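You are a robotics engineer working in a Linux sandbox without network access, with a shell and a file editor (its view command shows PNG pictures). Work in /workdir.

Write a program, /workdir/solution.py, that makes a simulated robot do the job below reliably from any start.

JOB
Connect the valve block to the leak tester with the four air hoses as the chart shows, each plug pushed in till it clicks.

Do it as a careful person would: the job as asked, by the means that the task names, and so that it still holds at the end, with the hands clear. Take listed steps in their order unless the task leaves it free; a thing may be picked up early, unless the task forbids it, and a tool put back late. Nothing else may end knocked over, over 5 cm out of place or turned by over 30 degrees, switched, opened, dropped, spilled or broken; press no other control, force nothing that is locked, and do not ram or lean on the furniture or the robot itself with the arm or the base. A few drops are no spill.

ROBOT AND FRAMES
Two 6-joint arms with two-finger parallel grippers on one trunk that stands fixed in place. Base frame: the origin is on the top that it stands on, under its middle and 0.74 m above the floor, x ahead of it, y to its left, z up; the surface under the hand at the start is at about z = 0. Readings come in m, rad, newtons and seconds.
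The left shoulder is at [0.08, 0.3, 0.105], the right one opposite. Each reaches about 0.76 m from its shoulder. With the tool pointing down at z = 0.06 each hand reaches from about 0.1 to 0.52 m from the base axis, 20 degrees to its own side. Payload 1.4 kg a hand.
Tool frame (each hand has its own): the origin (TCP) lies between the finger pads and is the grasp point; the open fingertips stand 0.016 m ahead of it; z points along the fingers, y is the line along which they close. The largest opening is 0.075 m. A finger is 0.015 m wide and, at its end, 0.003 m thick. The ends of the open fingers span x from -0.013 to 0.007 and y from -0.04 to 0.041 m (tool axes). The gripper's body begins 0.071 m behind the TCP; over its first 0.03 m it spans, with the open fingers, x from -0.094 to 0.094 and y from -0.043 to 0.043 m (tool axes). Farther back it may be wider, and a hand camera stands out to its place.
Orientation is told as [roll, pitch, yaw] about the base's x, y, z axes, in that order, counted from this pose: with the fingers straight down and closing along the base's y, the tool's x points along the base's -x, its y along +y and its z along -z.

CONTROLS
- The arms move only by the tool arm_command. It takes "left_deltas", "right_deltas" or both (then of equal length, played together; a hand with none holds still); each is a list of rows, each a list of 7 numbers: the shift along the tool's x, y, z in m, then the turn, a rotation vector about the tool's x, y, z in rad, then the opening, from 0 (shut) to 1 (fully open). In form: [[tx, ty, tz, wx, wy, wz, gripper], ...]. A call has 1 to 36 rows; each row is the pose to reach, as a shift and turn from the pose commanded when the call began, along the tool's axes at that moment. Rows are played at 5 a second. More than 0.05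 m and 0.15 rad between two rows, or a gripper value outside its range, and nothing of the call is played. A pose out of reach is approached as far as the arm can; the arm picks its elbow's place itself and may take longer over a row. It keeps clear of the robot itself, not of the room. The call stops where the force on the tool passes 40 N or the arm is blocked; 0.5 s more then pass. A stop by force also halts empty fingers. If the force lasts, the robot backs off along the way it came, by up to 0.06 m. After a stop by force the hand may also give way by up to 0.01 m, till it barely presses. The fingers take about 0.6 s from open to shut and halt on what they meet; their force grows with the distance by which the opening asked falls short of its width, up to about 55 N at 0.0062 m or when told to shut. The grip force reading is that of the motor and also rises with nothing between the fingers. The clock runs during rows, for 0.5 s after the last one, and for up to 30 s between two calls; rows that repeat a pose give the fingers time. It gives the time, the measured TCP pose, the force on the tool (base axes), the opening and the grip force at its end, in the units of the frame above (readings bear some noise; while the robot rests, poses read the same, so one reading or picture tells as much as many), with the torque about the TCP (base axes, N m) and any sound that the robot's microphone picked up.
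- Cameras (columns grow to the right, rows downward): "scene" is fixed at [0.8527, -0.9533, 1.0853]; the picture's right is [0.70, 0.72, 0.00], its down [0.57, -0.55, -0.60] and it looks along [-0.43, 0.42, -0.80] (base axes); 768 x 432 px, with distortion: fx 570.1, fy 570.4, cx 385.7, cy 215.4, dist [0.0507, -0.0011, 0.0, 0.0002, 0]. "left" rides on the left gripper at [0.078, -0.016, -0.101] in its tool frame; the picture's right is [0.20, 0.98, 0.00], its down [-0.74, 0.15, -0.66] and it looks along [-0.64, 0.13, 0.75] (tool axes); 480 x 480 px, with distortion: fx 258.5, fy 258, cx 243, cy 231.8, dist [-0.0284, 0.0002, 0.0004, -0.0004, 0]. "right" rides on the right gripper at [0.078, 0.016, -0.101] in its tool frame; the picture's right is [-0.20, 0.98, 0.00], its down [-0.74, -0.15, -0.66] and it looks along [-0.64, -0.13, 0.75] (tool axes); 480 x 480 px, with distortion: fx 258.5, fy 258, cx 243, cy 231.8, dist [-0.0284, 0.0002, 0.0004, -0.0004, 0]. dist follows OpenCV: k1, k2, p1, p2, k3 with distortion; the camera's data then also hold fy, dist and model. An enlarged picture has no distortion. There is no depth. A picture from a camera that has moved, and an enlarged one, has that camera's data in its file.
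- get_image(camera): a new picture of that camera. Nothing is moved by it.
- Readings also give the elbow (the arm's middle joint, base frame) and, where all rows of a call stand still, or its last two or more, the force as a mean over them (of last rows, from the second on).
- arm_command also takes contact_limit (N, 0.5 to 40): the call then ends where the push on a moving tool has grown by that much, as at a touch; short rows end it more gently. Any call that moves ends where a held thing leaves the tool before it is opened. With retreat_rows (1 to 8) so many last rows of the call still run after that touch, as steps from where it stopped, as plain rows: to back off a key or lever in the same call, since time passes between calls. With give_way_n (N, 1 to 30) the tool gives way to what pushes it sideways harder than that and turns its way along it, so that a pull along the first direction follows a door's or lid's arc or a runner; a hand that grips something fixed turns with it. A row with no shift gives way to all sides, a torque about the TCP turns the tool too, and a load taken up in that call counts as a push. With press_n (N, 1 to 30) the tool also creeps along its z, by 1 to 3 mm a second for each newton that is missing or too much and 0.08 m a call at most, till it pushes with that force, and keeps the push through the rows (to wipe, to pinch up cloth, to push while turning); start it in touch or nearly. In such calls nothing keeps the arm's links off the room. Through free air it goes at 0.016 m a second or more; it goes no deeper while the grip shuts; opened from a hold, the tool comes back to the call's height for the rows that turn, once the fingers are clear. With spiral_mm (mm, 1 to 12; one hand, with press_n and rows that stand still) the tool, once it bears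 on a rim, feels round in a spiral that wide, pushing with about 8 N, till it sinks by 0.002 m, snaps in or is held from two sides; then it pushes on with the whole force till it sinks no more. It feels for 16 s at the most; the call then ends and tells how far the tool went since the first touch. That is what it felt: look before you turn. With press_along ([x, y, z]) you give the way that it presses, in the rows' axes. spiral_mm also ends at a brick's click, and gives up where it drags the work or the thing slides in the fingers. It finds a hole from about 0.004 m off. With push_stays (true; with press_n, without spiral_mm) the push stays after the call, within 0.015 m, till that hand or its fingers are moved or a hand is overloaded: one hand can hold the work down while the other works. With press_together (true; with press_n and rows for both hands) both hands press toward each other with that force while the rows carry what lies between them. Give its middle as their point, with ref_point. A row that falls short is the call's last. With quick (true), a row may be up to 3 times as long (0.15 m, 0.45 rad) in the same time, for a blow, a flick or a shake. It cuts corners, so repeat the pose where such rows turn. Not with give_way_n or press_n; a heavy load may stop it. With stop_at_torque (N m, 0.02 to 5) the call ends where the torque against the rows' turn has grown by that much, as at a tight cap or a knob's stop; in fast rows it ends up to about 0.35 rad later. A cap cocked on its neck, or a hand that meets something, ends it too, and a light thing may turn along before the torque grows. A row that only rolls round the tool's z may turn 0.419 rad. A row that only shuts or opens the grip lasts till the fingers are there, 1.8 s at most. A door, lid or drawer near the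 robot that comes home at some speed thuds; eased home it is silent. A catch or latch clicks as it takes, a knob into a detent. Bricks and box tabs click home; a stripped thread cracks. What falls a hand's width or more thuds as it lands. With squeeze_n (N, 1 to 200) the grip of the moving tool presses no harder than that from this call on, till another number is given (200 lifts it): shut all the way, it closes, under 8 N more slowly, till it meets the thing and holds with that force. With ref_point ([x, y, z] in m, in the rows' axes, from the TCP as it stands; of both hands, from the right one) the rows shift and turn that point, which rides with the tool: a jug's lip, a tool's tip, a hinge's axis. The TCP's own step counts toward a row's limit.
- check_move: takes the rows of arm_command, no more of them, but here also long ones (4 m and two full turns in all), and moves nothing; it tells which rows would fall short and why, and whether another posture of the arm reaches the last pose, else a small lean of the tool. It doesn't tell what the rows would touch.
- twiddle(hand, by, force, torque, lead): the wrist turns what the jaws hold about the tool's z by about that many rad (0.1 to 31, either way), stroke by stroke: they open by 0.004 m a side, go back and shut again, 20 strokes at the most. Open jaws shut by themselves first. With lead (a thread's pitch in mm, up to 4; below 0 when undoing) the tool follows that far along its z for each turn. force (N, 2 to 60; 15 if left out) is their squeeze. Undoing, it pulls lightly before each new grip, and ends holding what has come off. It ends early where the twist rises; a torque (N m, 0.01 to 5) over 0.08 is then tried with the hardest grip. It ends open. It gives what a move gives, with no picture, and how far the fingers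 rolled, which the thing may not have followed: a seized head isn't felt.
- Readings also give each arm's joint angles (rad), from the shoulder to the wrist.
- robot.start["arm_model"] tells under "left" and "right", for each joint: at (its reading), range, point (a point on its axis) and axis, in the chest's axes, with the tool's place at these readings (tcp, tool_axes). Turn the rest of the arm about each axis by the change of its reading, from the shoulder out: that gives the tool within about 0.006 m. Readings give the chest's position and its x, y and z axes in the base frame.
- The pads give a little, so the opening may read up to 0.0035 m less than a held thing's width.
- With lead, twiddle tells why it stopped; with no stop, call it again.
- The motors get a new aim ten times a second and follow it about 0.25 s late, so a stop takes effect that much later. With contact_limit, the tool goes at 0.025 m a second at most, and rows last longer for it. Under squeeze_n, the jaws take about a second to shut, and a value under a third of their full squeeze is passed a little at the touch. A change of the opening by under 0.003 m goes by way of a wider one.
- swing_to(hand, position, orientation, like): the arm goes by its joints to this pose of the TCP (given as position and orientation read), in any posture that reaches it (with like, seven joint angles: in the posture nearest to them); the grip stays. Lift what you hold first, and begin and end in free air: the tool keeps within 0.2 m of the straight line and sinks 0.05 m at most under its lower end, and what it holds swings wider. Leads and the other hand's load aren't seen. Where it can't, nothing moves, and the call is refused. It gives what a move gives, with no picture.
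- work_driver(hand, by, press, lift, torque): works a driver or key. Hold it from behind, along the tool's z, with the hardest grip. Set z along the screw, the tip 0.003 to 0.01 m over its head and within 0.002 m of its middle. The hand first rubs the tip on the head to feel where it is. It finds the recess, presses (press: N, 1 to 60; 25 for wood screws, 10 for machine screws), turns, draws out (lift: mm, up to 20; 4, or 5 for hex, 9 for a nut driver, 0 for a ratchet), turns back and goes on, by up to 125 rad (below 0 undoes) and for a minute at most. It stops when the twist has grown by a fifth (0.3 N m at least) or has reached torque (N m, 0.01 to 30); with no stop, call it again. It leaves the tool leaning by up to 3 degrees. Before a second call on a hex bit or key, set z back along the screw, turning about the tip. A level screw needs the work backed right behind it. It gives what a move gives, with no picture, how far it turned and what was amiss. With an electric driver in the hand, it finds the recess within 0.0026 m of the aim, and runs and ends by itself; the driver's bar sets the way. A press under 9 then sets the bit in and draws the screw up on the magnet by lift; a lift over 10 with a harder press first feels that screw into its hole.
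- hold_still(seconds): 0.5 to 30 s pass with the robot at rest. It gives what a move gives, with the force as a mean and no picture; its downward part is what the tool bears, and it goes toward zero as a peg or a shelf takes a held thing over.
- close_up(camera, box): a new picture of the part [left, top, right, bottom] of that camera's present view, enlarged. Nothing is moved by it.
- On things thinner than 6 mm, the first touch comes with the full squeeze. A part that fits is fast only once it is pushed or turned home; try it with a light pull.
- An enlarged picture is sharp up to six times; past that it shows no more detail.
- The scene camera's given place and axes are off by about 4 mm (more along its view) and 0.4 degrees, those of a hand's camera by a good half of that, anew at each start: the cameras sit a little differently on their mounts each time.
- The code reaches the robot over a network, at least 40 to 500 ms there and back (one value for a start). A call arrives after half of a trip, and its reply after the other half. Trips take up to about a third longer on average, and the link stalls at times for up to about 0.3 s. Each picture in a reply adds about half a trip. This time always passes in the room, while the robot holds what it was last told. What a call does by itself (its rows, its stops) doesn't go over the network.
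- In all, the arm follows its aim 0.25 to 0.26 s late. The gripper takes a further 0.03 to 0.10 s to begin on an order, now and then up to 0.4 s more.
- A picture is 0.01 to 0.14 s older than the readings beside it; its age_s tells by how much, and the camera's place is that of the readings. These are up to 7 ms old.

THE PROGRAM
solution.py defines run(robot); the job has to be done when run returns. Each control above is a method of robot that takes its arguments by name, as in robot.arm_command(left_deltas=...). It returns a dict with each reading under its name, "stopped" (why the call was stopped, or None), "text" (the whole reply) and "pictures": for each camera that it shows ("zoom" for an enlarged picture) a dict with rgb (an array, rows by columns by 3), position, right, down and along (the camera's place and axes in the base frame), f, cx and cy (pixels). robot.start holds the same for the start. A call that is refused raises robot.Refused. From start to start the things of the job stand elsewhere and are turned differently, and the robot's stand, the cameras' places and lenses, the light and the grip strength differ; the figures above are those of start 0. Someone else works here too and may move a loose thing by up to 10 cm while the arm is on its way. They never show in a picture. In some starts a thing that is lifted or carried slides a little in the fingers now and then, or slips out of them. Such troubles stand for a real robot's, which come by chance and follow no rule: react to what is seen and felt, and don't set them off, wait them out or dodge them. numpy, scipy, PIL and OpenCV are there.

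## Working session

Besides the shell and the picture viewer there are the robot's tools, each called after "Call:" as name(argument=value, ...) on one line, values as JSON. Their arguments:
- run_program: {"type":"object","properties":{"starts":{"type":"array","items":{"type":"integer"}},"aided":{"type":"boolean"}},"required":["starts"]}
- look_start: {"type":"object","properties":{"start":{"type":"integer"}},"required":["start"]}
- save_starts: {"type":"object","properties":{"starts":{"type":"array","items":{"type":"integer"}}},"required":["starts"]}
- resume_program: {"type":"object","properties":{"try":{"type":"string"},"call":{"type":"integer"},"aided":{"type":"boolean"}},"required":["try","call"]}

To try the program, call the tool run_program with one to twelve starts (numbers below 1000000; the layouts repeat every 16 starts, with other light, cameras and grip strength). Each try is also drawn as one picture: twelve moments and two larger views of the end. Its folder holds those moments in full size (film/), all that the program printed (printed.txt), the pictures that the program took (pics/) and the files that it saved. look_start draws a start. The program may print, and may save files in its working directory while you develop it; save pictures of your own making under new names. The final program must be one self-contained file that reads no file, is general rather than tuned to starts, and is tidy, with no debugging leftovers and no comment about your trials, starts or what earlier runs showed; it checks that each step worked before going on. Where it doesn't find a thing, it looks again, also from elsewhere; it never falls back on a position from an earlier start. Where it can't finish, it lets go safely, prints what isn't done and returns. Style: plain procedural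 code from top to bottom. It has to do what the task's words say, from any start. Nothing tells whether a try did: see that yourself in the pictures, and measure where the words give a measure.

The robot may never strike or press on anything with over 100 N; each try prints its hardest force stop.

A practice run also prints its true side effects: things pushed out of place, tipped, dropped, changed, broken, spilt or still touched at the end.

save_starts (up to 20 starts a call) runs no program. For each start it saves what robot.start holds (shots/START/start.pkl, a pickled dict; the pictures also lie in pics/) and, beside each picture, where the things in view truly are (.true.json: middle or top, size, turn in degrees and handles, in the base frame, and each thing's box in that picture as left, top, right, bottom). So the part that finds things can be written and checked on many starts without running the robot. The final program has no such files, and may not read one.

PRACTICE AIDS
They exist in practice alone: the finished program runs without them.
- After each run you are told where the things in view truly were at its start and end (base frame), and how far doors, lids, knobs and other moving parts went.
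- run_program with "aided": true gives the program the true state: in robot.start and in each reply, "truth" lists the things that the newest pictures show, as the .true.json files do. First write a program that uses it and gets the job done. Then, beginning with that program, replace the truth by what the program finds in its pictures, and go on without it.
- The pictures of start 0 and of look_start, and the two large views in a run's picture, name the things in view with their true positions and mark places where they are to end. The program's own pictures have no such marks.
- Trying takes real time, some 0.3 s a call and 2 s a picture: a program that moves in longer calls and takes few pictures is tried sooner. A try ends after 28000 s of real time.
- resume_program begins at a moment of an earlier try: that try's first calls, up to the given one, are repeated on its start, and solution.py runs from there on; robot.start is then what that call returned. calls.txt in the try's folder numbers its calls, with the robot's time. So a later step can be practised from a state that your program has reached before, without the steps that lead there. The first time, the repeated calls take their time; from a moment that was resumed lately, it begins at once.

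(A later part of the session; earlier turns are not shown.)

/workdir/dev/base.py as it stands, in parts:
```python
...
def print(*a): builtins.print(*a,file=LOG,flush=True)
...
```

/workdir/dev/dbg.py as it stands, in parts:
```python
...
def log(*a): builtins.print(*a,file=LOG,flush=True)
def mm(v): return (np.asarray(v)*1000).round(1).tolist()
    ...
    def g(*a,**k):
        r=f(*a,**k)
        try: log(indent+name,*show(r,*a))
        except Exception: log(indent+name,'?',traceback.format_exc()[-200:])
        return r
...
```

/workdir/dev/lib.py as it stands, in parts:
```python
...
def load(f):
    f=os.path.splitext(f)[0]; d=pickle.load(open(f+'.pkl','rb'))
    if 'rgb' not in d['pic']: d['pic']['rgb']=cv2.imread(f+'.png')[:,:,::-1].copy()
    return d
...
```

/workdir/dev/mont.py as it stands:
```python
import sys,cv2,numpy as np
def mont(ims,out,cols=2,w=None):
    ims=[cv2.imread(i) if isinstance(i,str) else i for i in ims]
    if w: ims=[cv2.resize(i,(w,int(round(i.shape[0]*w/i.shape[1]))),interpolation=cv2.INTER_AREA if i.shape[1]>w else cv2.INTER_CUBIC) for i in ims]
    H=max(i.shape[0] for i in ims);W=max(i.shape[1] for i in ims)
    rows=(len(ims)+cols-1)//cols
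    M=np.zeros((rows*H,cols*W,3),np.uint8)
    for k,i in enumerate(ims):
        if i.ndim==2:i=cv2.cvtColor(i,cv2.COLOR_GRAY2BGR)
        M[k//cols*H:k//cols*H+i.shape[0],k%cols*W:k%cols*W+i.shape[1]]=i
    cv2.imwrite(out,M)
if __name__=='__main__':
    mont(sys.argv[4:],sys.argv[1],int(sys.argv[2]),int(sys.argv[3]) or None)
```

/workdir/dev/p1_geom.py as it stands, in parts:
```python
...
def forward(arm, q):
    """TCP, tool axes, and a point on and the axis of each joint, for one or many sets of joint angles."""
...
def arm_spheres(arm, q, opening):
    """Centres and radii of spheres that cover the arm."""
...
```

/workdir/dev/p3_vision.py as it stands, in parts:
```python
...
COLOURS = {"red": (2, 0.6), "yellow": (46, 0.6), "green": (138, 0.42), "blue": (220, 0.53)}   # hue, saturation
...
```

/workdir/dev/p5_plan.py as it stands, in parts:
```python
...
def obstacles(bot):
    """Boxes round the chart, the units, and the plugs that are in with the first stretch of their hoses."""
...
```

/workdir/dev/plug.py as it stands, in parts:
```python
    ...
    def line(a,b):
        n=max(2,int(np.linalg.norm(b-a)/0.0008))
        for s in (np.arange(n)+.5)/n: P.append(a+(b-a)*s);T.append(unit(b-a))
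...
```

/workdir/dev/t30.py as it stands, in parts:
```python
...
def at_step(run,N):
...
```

View /workdir/view/a.png

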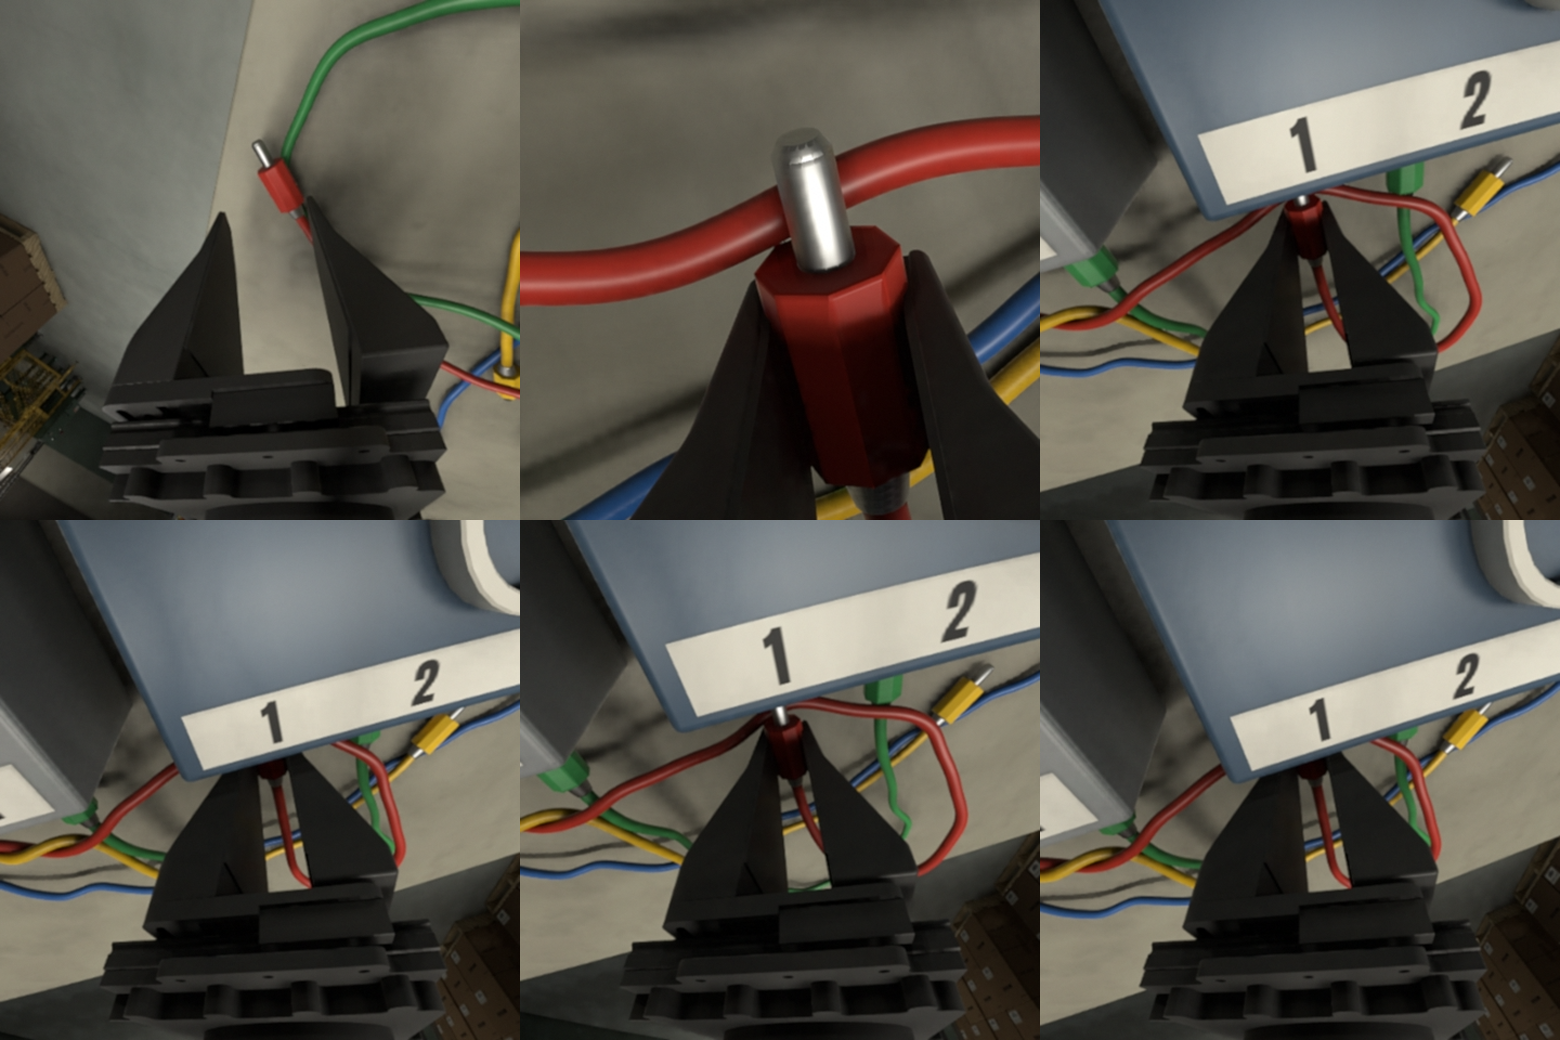

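```bash
cd /workdir/dev && grep -l "leant" ../runs/0[12]*/log.txt; grep -h "^    #.*leant" ../runs/0[12]*/log.txt | cut -c1-150; sed -n 1175,1192p ../runs/025_start74/log.txt | cut -c1-220; grep -E "^calibrate|^locate" ../runs/025_start74/log.txt; grep -h "^    #.*stopped" ../runs/025*/log.txt | cut -c1-220
```

```text
../runs/016_start46/log.txt
../runs/025_start74/log.txt
    #285 t=327.0 (3s) arm_c r n=22 [156.7, -272.4, 276.8] F [-1.0, 1.7, 0.8] op 0.0312 ['the right forearm leant on something, up to 45 N', 'hardest p
    #286 t=327.8 (1s) swing r n=0 [157.3, -273.3, 276.3] F [0.3, 0.2, 0.2] op 0.0312 ['the right forearm leant on something, up to 11 N', 'hardest pre
    #287 t=328.7 (1s) arm_c r n=1 [157.3, -272.9, 276.3] F [-0.9, -1.0, 0.5] op 0.0402 ['the right forearm leant on something, up to 6 N', 'hardest pr
    #293 t=338.5 (3s) arm_c r n=22 [153.0, -268.7, 281.2] F [0.3, 0.3, 1.4] op 0.0313 ['the right forearm leant on something, up to 92 N', 'hardest pr
    #294 t=339.3 (1s) swing r n=0 [153.5, -270.2, 281.0] F [-0.8, -0.3, 0.5] op 0.0313 ['the right forearm leant on something, up to 8 N', 'hardest pr
    #301 t=349.7 (4s) arm_c r n=22 [152.4, -267.9, 279.7] F [1.3, 1.2, 0.1] op 0.0312 ['the right forearm leant on something, up to 82 N', 'hardest pr
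    #302 t=350.5 (1s) swing r n=0 [153.2, -270.5, 279.2] F [0.0, 0.3, 0.2] op 0.0312 ['the right forearm leant on something, up to 18 N', 'hardest pre
    #439 t=512.6 (5s) arm_c r n=23 [154.4, -267.4, 285.0] F [-0.4, -0.2, 1.3] op 0.0311 ['the right forearm leant on something, up to 84 N', 'hardest 
    #440 t=513.4 (1s) swing r n=0 [155.0, -269.4, 285.0] F [0.3, 0.2, -0.6] op 0.0311 ['the right forearm leant on something, up to 13 N', 'hardest pr
    #492 t=590.9 (5s) arm_c r n=21 [155.1, -270.9, 287.8] F [0.7, -0.7, 0.5] op 0.0311 ['the right forearm leant on something, up to 84 N', 'hardest p
    #493 t=591.7 (2s) swing r n=0 [155.8, -272.6, 287.6] F [-0.6, -0.7, -0.4] op 0.0311 ['the right forearm leant on something, up to 17 N', 'hardest 
    #496 t=595.9 (2s) arm_c r n=6 [166.0, -283.0, 328.0] F [0.1, 0.4, -1.8] op 0.0401 ['the right forearm leant on something, up to 14 N', 'hardest pr
    #603 t=872.0 (1s) arm_c r n=5 [477.1, -120.1, 28.0] F [0.9, -0.2, 1.1] op 0.0242 ['the right upper arm leant on something, up to 24 N', 'stopped i
    #627 t=905.8 (2s) arm_c r n=5 [476.6, -124.9, 29.7] F [1.1, -0.6, 0.7] op 0.0237 ['the right upper arm leant on something, up to 22 N', 'stopped i
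    #628 t=906.6 (1s) swing l n=0 [210.3, 304.1, 189.2] F [0.4, 1.0, 0.0] op 0.0268 ['the right upper arm leant on something, up to 8 N']
    #731 t=1082.8 (4s) arm_c r n=6 [409.9, -121.3, 29.9] F [0.6, 0.3, 0.7] op 0.024 ['the right upper arm leant on something, up to 23 N', 'stopped in
      nudge miss [0.6, -1.0, 0.5] [-0.2, 0.2, -0.5] dq [2, 5, 71, -72, 18, 52] trail [11, 22, 19, -15, 10, 19] q [0.28, 0.64, 1.37, 1.11, 1.53, 1.66]
    #597 t=865.5 (1s) arm_c r n=1 [468.0, -123.4, 10.9] F [0.5, -0.9, 0.2] op 0.031 
    #598 t=866.3 (1s) arm_c r n=1 [468.6, -122.5, 5.9] F [-0.4, -0.8, 1.2] op 0.031 
    #599 t=867.0 (1s) arm_c r n=1 [468.8, -122.5, 4.9] F [1.1, -1.5, 5.8] op 0.0312 
    #600 t=868.0 (1s) arm_c r n=1 [470.0, -122.0, 5.0] F [2.3, -0.9, 7.3] op 0.0146 
  grip_on_bench True 0.0146 dz [1.6, 0.1, -11.3] F [2.3, -0.9, 7.3]
 take True
    #601 pic 270_rz 
    find_held_plug [13.6, 3.8, 0.8] [-10.0, -24.2, -2.0] share 0.83
  gripped_plug tip [27.3, 3.8, 6.9] pitch 24.2 ahead 8.1
    #602 t=870.4 (3s) arm_c r n=1 [471.4, -122.0, 6.1] F [-0.1, -1.1, -0.6] op 0.0242 
    #603 t=872.0 (1s) arm_c r n=5 [477.1, -120.1, 28.0] F [0.9, -0.2, 1.1] op 0.0242 ['the right upper arm leant on something, up to 24 N', 'stopped in row 5 (right hand): the arm was blocked (upper arm on something outs
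!!  ['the right upper arm leant on something, up to 24 N', 'stopped in row 5 (right hand): the arm was blocked (upper arm on something outside); the commanded pose is now the measured one']
    #604 t=872.7 (1s) swing l n=0 [210.3, 304.0, 189.1] F [-0.2, 0.5, -0.8] op 0.0268 
    #605 t=873.5 (1s) swing r n=0 [476.6, -119.7, 26.4] F [0.5, 1.0, 0.1] op 0.0242 
      nudge miss [6.3, 6.4, 1.3] [6.2, -0.7, -1.0] dq [99, 34, -173, 179, 256, 120] trail [1, 2, -4, 2, -2, -1] q [0.38, 0.68, 1.23, 1.24, 1.79, 1.78]
    #606 t=874.8 (1s) arm_c r n=1 [475.3, -120.5, 28.3] F [-2.6, -0.7, -1.4] op 0.0335 
 put_back None
locate_units True [315.2, -279.1, 45.0] [0.0, 0.0, -0.2] [4.1, 8.2, 18.0]
calibrate left [-18.0, -35.0, 49.0, 7.0, -1.0, -28.0]
calibrate right [9.0, 54.0, -42.0, 2.0, -20.0, 52.0]
    #370 t=464.4 (4s) arm_c r n=1 [424.9, -447.4, 9.9] F [0.6, 0.2, 4.5] op 0.0021 ['stopped in row 1 (right hand): the held thing left the tool; the commanded pose is now the measured one']
    #448 t=611.8 (12s) arm_c r n=34 [327.0, -143.6, 83.1] F [1.2, -5.4, 1.8] op 0.0048 ['stopped in row 34 (right hand): the force on the tool passed its limit at 41 N (the readings are from after the stop); the commande
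    #603 t=872.0 (1s) arm_c r n=5 [477.1, -120.1, 28.0] F [0.9, -0.2, 1.1] op 0.0242 ['the right upper arm leant on something, up to 24 N', 'stopped in row 5 (right hand): the arm was blocked (upper arm on something outs
    #627 t=905.8 (2s) arm_c r n=5 [476.6, -124.9, 29.7] F [1.1, -0.6, 0.7] op 0.0237 ['the right upper arm leant on something, up to 22 N', 'stopped in row 5 (right hand): the arm was blocked (upper arm on something outs
    #731 t=1082.8 (4s) arm_c r n=6 [409.9, -121.3, 29.9] F [0.6, 0.3, 0.7] op 0.024 ['the right upper arm leant on something, up to 23 N', 'stopped in row 6 (right hand): the arm was blocked (upper arm on something outsi
    #831 t=1327.3 (4s) arm_c r n=1 [531.2, -285.1, 12.0] F [0.1, 0.4, 3.7] op 0.0019 ['stopped in row 1 (right hand): the held thing left the tool; the commanded pose is now the measured one']
    #462 t=618.7 (1s) arm_c l n=3 [335.0, -58.9, 55.2] F [-2.4, 2.4, -1.5] op 0.0387 ['stopped in row 3 (left hand): the force on the tool passed its limit at 40 N (the readings are from after the stop); the commanded po
    #650 t=990.4 (3s) arm_c r n=1 [469.0, -462.3, 23.7] F [0.4, 0.1, 4.8] op 0.0021 ['stopped in row 1 (right hand): the held thing left the tool; the commanded pose is now the measured one']
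    #827 t=1305.1 (5s) arm_c r n=1 [461.7, -282.4, 23.4] F [1.4, 0.3, 3.6] op 0.0019 ['stopped in row 1 (right hand): the held thing left the tool; the commanded pose is now the measured one']
```

```bash
cd /workdir/dev && ./st.sh 025_start68 025_start72 025_start75 025_start76 025_start70 025_start71 025_start77 025_start69 025_start73 025_start67 | grep -vE "^ ?[0-9]+ .. . in . .* g P OK" | cut -c1-140
```

```text
== 025_start68
 1 t1 r plug l c1.62 (561,-35,90) b00 [90 -30 20]>282,62,140,-30,0 g OK t=65 =37
 8 v3 y plug r c0.43 (337,-744,270) b00 [90 -20 5]>387,-628,60,-20,0 g OK t=415 =337
== 025_start72
 1 t1 r plug r c1.47 (559,-85,75) b00 [85 30 5]>492,-190,100,30,18 g OK t=60 =34
 7 t2 g plug l c1.00 (498,-37,71) b00 [71 -20 15]>273,90,140,-20,0 g OK t=331 =273
 9 t3 b hose r c0.49 (585,-215,77) b18 [77 10 10]>426,-126,100,10,0 g OK t=417 =337
== 025_start75
 2 t2 g plug l c0.37 (513,62,115) b00 [116 -20 0]>281,87,140,-20,0 g OK t=105 =84
 4 t1 r plug l c0.85 (587,96,82) b00 [82 -10 20]>282,86,160,-10,-0 g OK t=190 =154
10 t4 y plug r c1.02 (320,-67,139) b00 [309 15 10]>336,31,320,15,0 g OK t=467 =403
== 025_start76
 4 t1 r plug l c0.49 (484,-12,96) b00 [96 -15 10]>319,47,140,-15,0 g OK t=225 =171
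 7 t2 g plug l c0.27 (444,114,122) b00 [122 -5 0]>300,90,120,-5,0 g OK t=353 =276
10 t3 b plug l c0.23 (323,-59,65) b00 [235 5 0]>420,6,240,5,0 g!0.0249 FAIL t=521 =407
11 t3 b in r c2.71 (327,-61,330) b00 [310 3 10]>17 FAIL t=568 =432
12 t3 b in l c2.27 (333,-72,139) b00 [159 3 -20]>-37 {stopped in row 3 (left hand): the force } FAIL t=626 =467
== 025_start70
 1 t1 r plug r c1.85 (580,-75,88) b00 [88 30 20]>297,66,140,1,18 g OK t=63 =36
 9 t2 g plug l c0.32 (423,-32,119) b00 [120 -15 0]>277,85,140,-15,0 g OK t=448 =374
10 t2 g plug l c0.11 (370,11,144) b00 [144 -5 0]>278,84,140,-5,0 g OK t=478 =397
== 025_start71
 1 t1 r plug l c1.95 (592,-2,86) b00 [96 -35 20]>285,56,140,-35,0 g!0.0102 FAIL t=77 =45
 3 t2 g plug l c0.00 (436,139,105) b00 [105 0 0]>269,52,140,0,0 g OK t=176 =108
 5 t1 r plug l c1.95 (594,-4,88) b00 [98 -35 20]>285,56,140,-35,0 g OK t=270 =168
== 025_start77
 1 t1 r hose r c0.48 (583,-171,93) b10 [83 10 10]>410,-195,100,10,0 g OK t=68 =36
 3 v2 r hose r c0.38 (531,-495,-69) b26 [111 -15 10]>540,-431,60,-1,18 g OK t=152 =98
 5 v3 y in r c1.32 (436,-570,285) b00 [260 3 5]>-12 g g g noplug FAIL t=249 =180
 9 t2 g plug l c0.24 (468,5,71) b00 [71 0 10]>272,59,120,0,0 g OK t=435 =346
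== 025_start69
 2 t2 g plug l c0.16 (456,74,131) b00 [131 -5 0]>292,98,140,-5,0 g OK t=141 =80
 6 v2 r hose r c1.62 (599,-523,-81) b16 [109 -35 10]>488,-505,60,-35,18 g OK t=406 =241
 7 t1 r plug r c2.40 (595,-74,90) b00 [90 35 10]>291,79,140,6,18 g OK t=453 =263
== 025_start73
 1 t2 g plug l c1.61 (557,-30,82) b00 [82 -30 20]>303,64,140,-30,0 g OK t=65 =40
 6 v2 r plug r c0.68 (467,-543,283) b00 [103 -5 5]>380,-584,60,-5,0 g OK t=307 =246
 8 t1 r plug l c0.07 (444,33,94) b00 [94 -5 5]>306,47,140,-5,0 g OK t=386 =309
10 t3 b plug l c1.14 (555,-31,90) b00 [260 25 -15]>386,55,260,25,0 g OK t=469 =374
== 025_start67
 2 t2 g plug l c0.01 (457,136,105) b00 [105 0 0]>272,80,120,0,0 g OK t=123 =80
 4 v1 b in r c2.21 (340,-495,272) b00 [262 3 20]>-10 g nolabel P OK t=244 =171
 7 t1 r plug l c0.07 (438,16,99) b00 [99 -5 5]>312,35,120,-5,0 g OK t=395 =285
```

```bash
cd /workdir/dev && ./step.sh 025_start76 10 1;./step.sh 025_start76 11 1; ./step.sh 025_start76 12 2; ./step.sh 025_start77 5;  cat > t51.py <<'EOF'
from t30 import *
bot=at_step('025_start74',16); arm=bot['arm']['right']
for q in ([0.28,0.64,1.37,1.11,1.53,1.66],[0.38,0.68,1.23,1.24,1.79,1.78]):
    c,r=arm_spheres(arm,np.array(q),0.024)
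    for frame,low,high in obstacles(bot)[3:6]:
        local=(c-frame[0])@frame[1]; d=np.linalg.norm(np.maximum(np.maximum(low-local,local-high),0),axis=-1)-r
        print(q,d.argmin(),r[d.argmin()],mm(d.min()),mm(c[d.argmin()]))
EOF
python3 t51.py
```

```text
plan_step (((tester,2,blue),move plug),left,cost 0.23 op 0.034,blue [323.0,-58.8] 65 deg 0.68 b0.00,R(h,p,r)=[235.0,5.0,0.0],-> [420.5,6.0,20.3] R(h,p,r)=[240.0,5.0,0.0])
    #394 t=501.2 (7s) arm_c r n=15 [236.8,-299.1,200.5] F [2.1,0.9,1.6] op 0.024
    #395 t=504.7 (2s) arm_c l n=11 [321.9,-46.1,70.0] F [-2.3,3.0,-1.4] op 0.0339
  181_l sight blue [329.7,-64.9] 133 deg 0.79 b0.00 (true,b,[328.0,-64.0,8.0],90)
    #397 t=507.1 (2s) arm_c l n=4 [333.7,-61.3,41.8] F [1.1,1.1,1.8] op 0.0339
  182_l sight blue [328.6,-64.4] 131 deg 0.80 b0.00 (true,b,[328.0,-64.0,8.0],90)
    #399 t=509.1 (1s) arm_c l n=2 [327.8,-58.5,34.1] F [-2.9,3.9,-1.0] op 0.0339
  183_l sight blue [328.6,-63.6] 129 deg 0.65 b0.00 (true,b,[328.0,-64.0,8.0],90)
    #401 t=510.8 (1s) arm_c l n=2 [331.9,-60.0,41.0] F [0.7,-0.7,-2.0] op 0.0339
    #402 t=512.7 (2s) arm_c l n=6 [330.5,-62.5,23.6] F [0.4,0.6,3.2] op 0.0339
    #403 t=513.5 (2s) arm_c l n=1 [330.5,-62.7,23.2] F [1.3,0.0,8.6] op 0.0339
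    #404 t=514.6 (2s) arm_c l n=1 [330.9,-64.6,24.1] F [1.1,0.5,8.8] op 0.0249
  grip_on_bench False 0.0249 dz [-0.1,-4.1,7.8] F [1.1,0.5,8.8]
 take False
    #405 t=516.0 (2s) arm_c l n=1 [330.9,-65.4,25.2] F [-1.5,1.4,-0.8] op 0.0336
 put_back None
    #406 t=517.4 (2s) arm_c l n=4 [333.0,-67.1,78.0] F [-0.9,0.8,-1.5] op 0.0336
    #407 t=521.2 (3s) arm_c l n=12 [222.7,302.0,197.1] F [1.2,-0.7,1.9] op 0.0336
do_step False t=521 real=1138 call=407
plan_step (((tester,2,blue),plug in),right,cost 2.71 op 0.032,blue [326.7,-61.0] 330 deg 0.79 b0.00,R(h,p,r)=[310.0,3.0,10.0],-> roll 17)
    #427 t=554.0 (7s) arm_c r n=15 [235.4,-297.9,200.2] F [0.7,0.1,1.6] op 0.024
    #428 t=559.2 (4s) arm_c r n=20 [330.1,-52.4,75.9] F [0.8,-0.3,1.0] op 0.0309
  201_r sight blue [333.3,-71.9] 139 deg 0.94 b0.00 (true,b,[327.0,-68.0,8.0],90)
 take False
    #430 t=562.1 (2s) arm_c r n=1 [331.4,-50.9,79.3] F [-2.4,-2.6,-0.8] op 0.0397
 put_back None
    #431 t=562.9 (1s) arm_c r n=1 [333.7,-49.0,114.2] F [0.2,-0.9,-1.2] op 0.0397
    #432 t=567.8 (4s) arm_c r n=18 [234.7,-301.0,202.0] F [0.5,1.2,1.6] op 0.0397
do_step False t=568 real=1232 call=432
plan_step (((tester,2,blue),plug in),left,cost 2.27 op 0.039,blue [333.3,-71.9] 139 deg 0.94 b0.00,R(h,p,r)=[159.0,3.0,-20.0],-> roll -37)
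    #459 t=612.8 (6s) arm_c r n=13 [235.7,-296.5,200.8] F [-0.2,1.2,1.8] op 0.0397
    travel True
    #460 t=616.5 (3s) arm_c l n=12 [338.1,-60.7,72.3] F [-4.1,3.4,-3.0] op 0.0387
    travel True
  225_l sight blue [327.8,-66.0] 141 deg 0.81 b0.00 (true,b,[327.0,-68.0,8.0],90)
    #462 t=618.7 (1s) arm_c l n=3 [335.0,-58.9,55.2] F [-2.4,2.4,-1.5] op 0.0387 [stopped in row 3 (left hand): the force on the tool passed its limit at 40 N (the readin
!!  [stopped in row 3 (left hand): the force on the tool passed its limit at 40 N (the readings are from after the stop); the commanded pose is now the measured one]
    #463 t=619.6 (1s) swing l n=0 [334.4,-58.2,56.2] F [-1.6,2.0,-0.1] op 0.0387
    #464 t=620.4 (1s) swing r n=0 [234.7,-298.7,200.3] F [0.4,0.1,0.0] op 0.0397
      nudge miss [1.0,3.9,11.7] [1.5,0.4,-1.4] dq [-5,-22,113,-77,-6,17] trail [0,-1,5,-8,1,2] q [0.77,0.85,0.92,1.28,1.24,0.48]
 take False
    #465 t=621.3 (1s) arm_c l n=1 [334.6,-58.1,56.9] F [-0.5,1.8,-0.5] op 0.048
 put_back None
    #466 t=622.4 (1s) arm_c l n=2 [336.7,-60.5,112.4] F [2.2,-1.5,0.2] op 0.048
    #467 t=626.1 (2s) arm_c l n=11 [221.9,302.3,198.5] F [1.2,-2.1,1.2] op 0.048
    travel True
do_step False t=626 real=1338 call=467
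plan_step (((valve,2,yellow),plug in),right,cost 1.32 op 0.041,yellow [435.8,-570.2] 285 deg 0.85 b0.00,R(h,p,r)=[260.0,3.0,5.0],-> roll -12)
  063_r sight yellow [438.8,-579.7] 286 deg 0.92 b0.00 (true,y,[441.0,-577.0,8.0],91)
  064_r sight yellow [439.0,-580.4] 286 deg 0.93 b0.00 (true,y,[441.0,-577.0,8.0],91)
  grip_on_bench True 0.0142 dz [7.8,-2.5,-7.8] F [1.2,2.3,7.1]
 take True
  065_rz gripped_plug tip [26.3,-1.2,5.6] pitch 5.0 ahead 8.1
  grip_on_bench True 0.0141 dz [0.8,-1.0,-6.6] F [-0.2,-0.2,4.4]
  066_rz gripped_plug tip [42.3,0.9,5.2] pitch 3.6 ahead 24.9
  grip_on_bench True 0.0145 dz [-1.4,1.1,-6.2] F [0.1,1.5,5.3]
  067_rz gripped_plug None
 put_back None
do_step False t=249 real=523 call=180
[0.28, 0.64, 1.37, 1.11, 1.53, 1.66] 25 0.06 55.4 [127.7, -279.8, 166.0]
[0.28, 0.64, 1.37, 1.11, 1.53, 1.66] 30 0.06 16.2 [208.7, -255.7, 267.4]
[0.28, 0.64, 1.37, 1.11, 1.53, 1.66] 30 0.06 12.4 [208.7, -255.7, 267.4]
[0.38, 0.68, 1.23, 1.24, 1.79, 1.78] 25 0.06 53.2 [127.6, -272.2, 163.9]
[0.38, 0.68, 1.23, 1.24, 1.79, 1.78] 30 0.06 -1.6 [209.4, -238.6, 261.9]
[0.38, 0.68, 1.23, 1.24, 1.79, 1.78] 30 0.06 -5.5 [209.4, -238.6, 261.9]
```

```bash
cd /workdir/dev && cat > t51.py <<'EOF'
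from t30 import *
bot=at_step('025_start76',10); arm=bot['arm']['left']; print(bot['done'])
for q in ([0.77,0.85,0.92,1.28,1.24,0.48],):
    c,r=arm_spheres(arm,np.array(q),0.039); print(mm(forward(arm,np.array(q))[0]))
    for frame,low,high in obstacles(bot)[3:6]:
        local=(c-frame[0])@frame[1]; d=np.linalg.norm(np.maximum(np.maximum(low-local,local-high),0),axis=-1)-r
        print(q,d.argmin(),r[d.argmin()],mm(d.min()),mm(c[d.argmin()]))
print(mm(bot['row'][0]))
EOF
python3 t51.py; R=../runs/025_start76; python3 mont.py ../view/a.png 3 480 $R/181_l.png $R/201_r.png $R/225_l.png ../runs/025_start77/065_rz.png ../runs/025_start77/066_rz.png ../runs/025_start77/067_rz.png
```

```text
{('tester', 3): 'yellow', ('valve', 2): 'yellow', ('valve', 1): 'red', ('tester', 0): 'red', ('valve', 3): 'green', ('tester', 1): 'green', ('valve', 0): 'blue'}
[337.1, -56.9, 55.7]
[0.77, 0.85, 0.92, 1.28, 1.24, 0.48] 3 0.005 5.9 [327.9, -76.9, 51.6]
[0.77, 0.85, 0.92, 1.28, 1.24, 0.48] 7 0.011 124.7 [335.7, -81.2, 107.4]
[0.77, 0.85, 0.92, 1.28, 1.24, 0.48] 11 0.016 113.2 [350.4, -62.6, 147.9]
[318.6, -297.5, 45.0]
```

View /workdir/view/a.png

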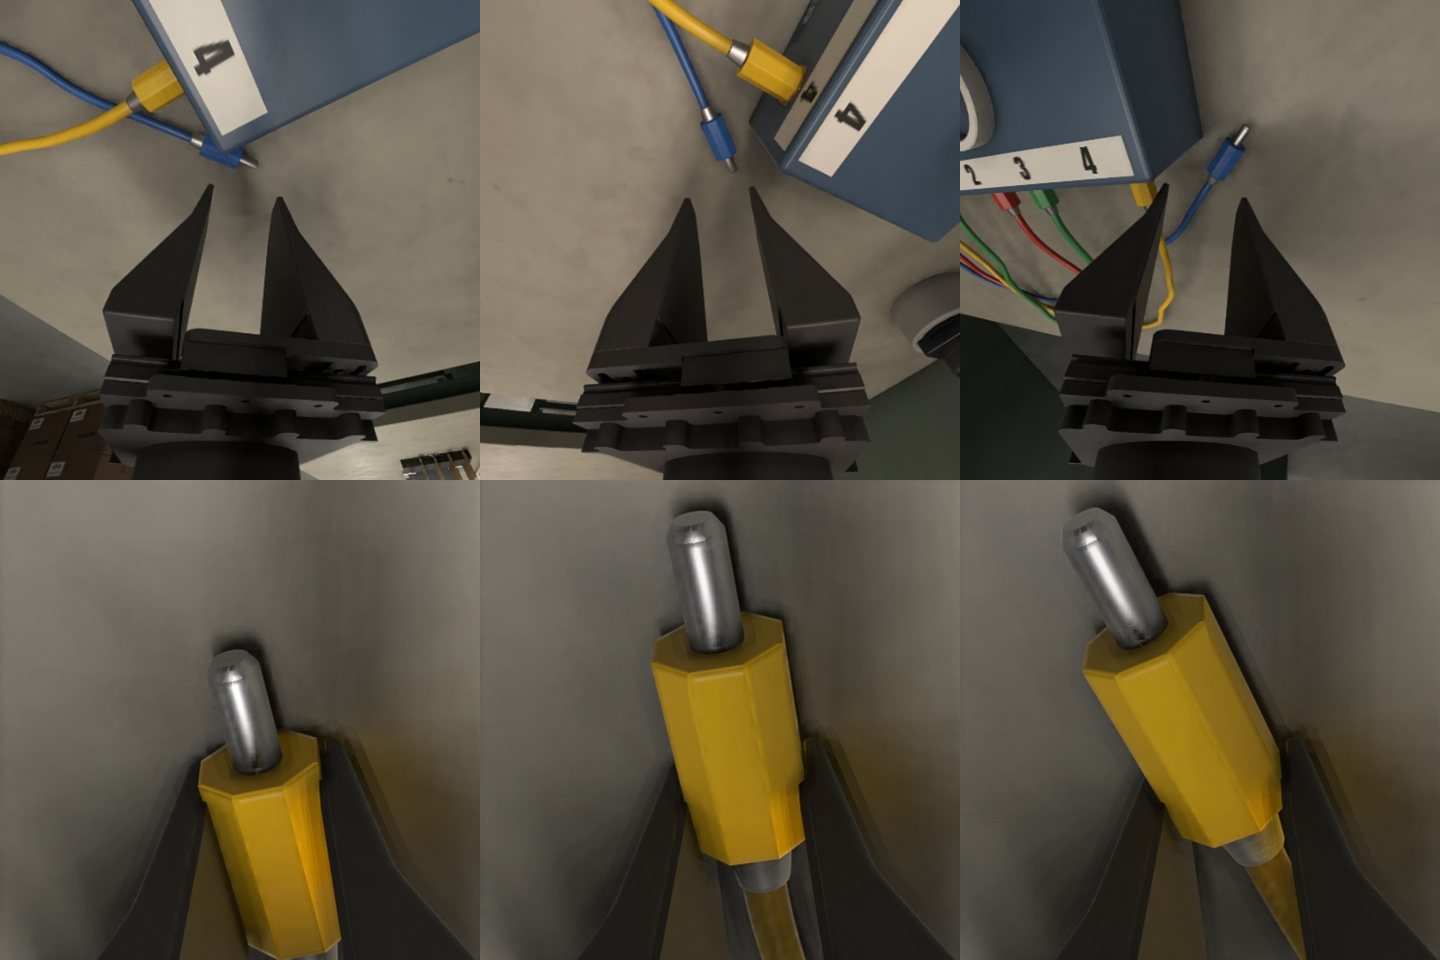

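```bash
cd /workdir/dev && cat > t52.py <<'EOF'
from lib import *
import re
rows=[]; miss=[]
for run in sorted(glob.glob('../runs/019_*')+glob.glob('../runs/020_*')+glob.glob('../runs/025_*')):
    pics=[]; last=None
    for l in open(run+'/log.txt'):
        m=re.match(r'\s+#(\d+) pic (\S+) ',l)
        if m: pics.append(m.group(2))
        if l.startswith('survey'):
            cam=l.split()[1]
            if cam=='scene' and last is not None and last[0]=='survey': continue
            T=[];done=None
            for p in pics[-3:]:
                d=pickle.load(open('%s/%s.pkl'%(run,p),'rb')); T+=[t for t in d['truth'] or [] if t['name'].endswith('hose plug')]
            F=re.findall(r'(\w)\((-?\d+),(-?\d+),(-?\d+),([\d.]+)\)',l)
            for c,x,y,h,s in F:
                dist=min([np.hypot(t['centre'][0]*1000-int(x),t['centre'][1]*1000-int(y)) for t in T if t['name'][0]==c and t['centre'][2]<0.04],default=999)
                rows.append((cam=='scene',float(s),dist,run[8:],pics[-1],c,x,y))
            last=('survey',)
        elif l.startswith('do_step'): last=None
for sc in(True,False):
    R=[r for r in rows if r[0]==sc]; print('scene' if sc else 'hand',len(R))
    for lo in np.arange(0.6,1,0.04):
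        a=[r for r in R if lo<=r[1]<lo+0.04]; print('  %.2f true %d false %d'%(lo,sum(r[2]<45 for r in a),sum(r[2]>=45 for r in a)), sorted(set(r[3][-2:] for r in a if r[2]>=45)))
pickle.dump(rows,open('rows.pkl','wb'))
EOF
python3 t52.py
```

```text
scene 2081
  0.60 true 14 false 8 ['44', '56', '74']
  0.64 true 22 false 5 ['56', '74']
  0.68 true 94 false 3 ['56', '74']
  0.72 true 97 false 1 ['56']
  0.76 true 265 false 2 ['56']
  0.80 true 532 false 6 ['56', '74']
  0.84 true 458 false 0 []
  0.88 true 343 false 0 []
  0.92 true 194 false 2 ['56']
  0.96 true 35 false 0 []
hand 627
  0.60 true 3 false 30 ['44', '59', '74', '79']
  0.64 true 13 false 18 ['44', '59', '74', '79']
  0.68 true 7 false 35 ['44', '59', '74', '79']
  0.72 true 15 false 23 ['44', '59', '79']
  0.76 true 46 false 1 ['52']
  0.80 true 45 false 1 ['74']
  0.84 true 44 false 0 []
  0.88 true 83 false 0 []
  0.92 true 206 false 4 ['74']
  0.96 true 53 false 0 []
```

```bash
cd /workdir/dev && cat > t53.py <<'EOF'
from t30 import *
runs=['019_start48','020_start49','020_start50','025_start67','025_start68','025_start69','025_start70','025_start71','025_start72','025_start73','025_start74','025_start75','025_start76','025_start77','019_start46','025_start79']
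ims=[]
for run in runs:
    bot=at_step(run,1); print(int(run[-2:])%16,{k[0]:round(float(v),1) for k,v in bot['peril'].items()},{k[0]:''.join(c[0] for c in v) for k,v in bot['across'].items() if v})
    im=np.full(bot['cells'].shape[:2]+(3,),255.)
    for c,col in zip(COLOURS,((0,0,255),(0,200,220),(0,160,0),(255,60,0))): m=bot['map'][c][...,None]; im=im*(1-m)+m*np.array(col)
    im=im.transpose(1,0,2).astype(np.uint8).copy(); cv2.line(im,(0,207),(560,207),(0,0,0)); cv2.rectangle(im,(170,0),(390,50),(100,100,100),1); cv2.putText(im,str(int(run[-2:])%16),(5,25),0,0.8,(0,0,0),2); ims.append(im)
cv2.imwrite('../view/a.png',cv2.resize(np.vstack([np.hstack(ims[k:k+4]) for k in range(0,16,4)]),None,fx=0.8,fy=0.8,interpolation=cv2.INTER_AREA))
EOF
python3 t53.py; cat > t54.py <<'EOF'
import re,glob,numpy as np
R=[]
for run in sorted(glob.glob('../runs/019_*')+glob.glob('../runs/020_*')+glob.glob('../runs/025_*')):
    for l in open(run+'/log.txt'):
        m=re.match(r"  sight (\w+) \[(\S+), (\S+)\] (\S+) deg (\S+) b0.00 \('true', '(\w)', \[(\S+), (\S+), (\S+)\]",l)
        if m: g=m.groups(); R.append((float(g[4]),np.hypot(float(g[1])-float(g[6]),float(g[2])-float(g[7])) if g[0][0]==g[5] else 999,run[-2:]))
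for lo in np.arange(0.6,1,0.04):
    a=[r for r in R if lo<=r[0]<lo+0.04]; print('  %.2f true %d false %d'%(lo,sum(r[1]<30 for r in a),sum(r[1]>=30 for r in a)),sorted(set(r[2] for r in a if r[1]>=30)))
EOF
python3 t54.py
```

```text
0 {'r': 0.5, 'y': 0.0, 'g': 0.8, 'b': 0.2} {'b': 'r'}
1 {'r': 0.9, 'y': 0.0, 'g': 0.7, 'b': 0.0} {'g': 'ry'}
2 {'r': 0.8, 'y': 0.0, 'g': 1.4, 'b': 0.2} {'r': 'g', 'b': 'r'}
3 {'r': 0.0, 'y': 0.0, 'g': 0.5, 'b': 0.0} {'r': 'y', 'y': 'r'}
4 {'r': 1.4, 'y': 0.0, 'g': 0.5, 'b': 0.0} {}
5 {'r': 1.4, 'y': 0.0, 'g': 0.2, 'b': 0.0} {}
6 {'r': 1.4, 'y': 0.0, 'g': 0.0, 'b': 0.0} {'g': 'y'}
7 {'r': 1.5, 'y': 0.0, 'g': 0.3, 'b': 0.0} {'y': 'b'}
8 {'r': 1.2, 'y': 0.0, 'g': 0.1, 'b': 0.1} {'g': 'b', 'b': 'rg'}
9 {'r': 0.0, 'y': 0.0, 'g': 0.9, 'b': 0.0} {'r': 'b', 'b': 'r'}
10 {'r': 0.8, 'y': 0.6, 'g': 0.0, 'b': 0.0} {'r': 'y', 'y': 'rg', 'g': 'b', 'b': 'y'}
11 {'r': 1.0, 'y': 0.0, 'g': 1.0, 'b': 0.0} {'r': 'g', 'y': 'b'}
12 {'r': 0.5, 'y': 0.3, 'g': 0.8, 'b': 0.0} {'g': 'r', 'b': 'y'}
13 {'r': 1.5, 'y': 0.0, 'g': 0.2, 'b': 0.0} {'g': 'y', 'b': 'g'}
14 {'r': 0.2, 'y': 0.0, 'g': 0.7, 'b': 0.0} {}
15 {'r': 1.0, 'y': 0.0, 'g': 1.0, 'b': 0.0} {'r': 'g', 'b': 'r'}
  0.60 true 0 false 1 ['79']
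  0.64 true 2 false 6 ['59', '79']
  0.68 true 2 false 11 ['56', '59', '79']
  0.72 true 0 false 0 []
  0.76 true 14 false 3 ['56']
  0.80 true 32 false 1 ['56']
  0.84 true 54 false 1 ['56']
  0.88 true 257 false 3 ['56']
  0.92 true 496 false 10 ['56', '67', '79']
  0.96 true 36 false 0 []
```

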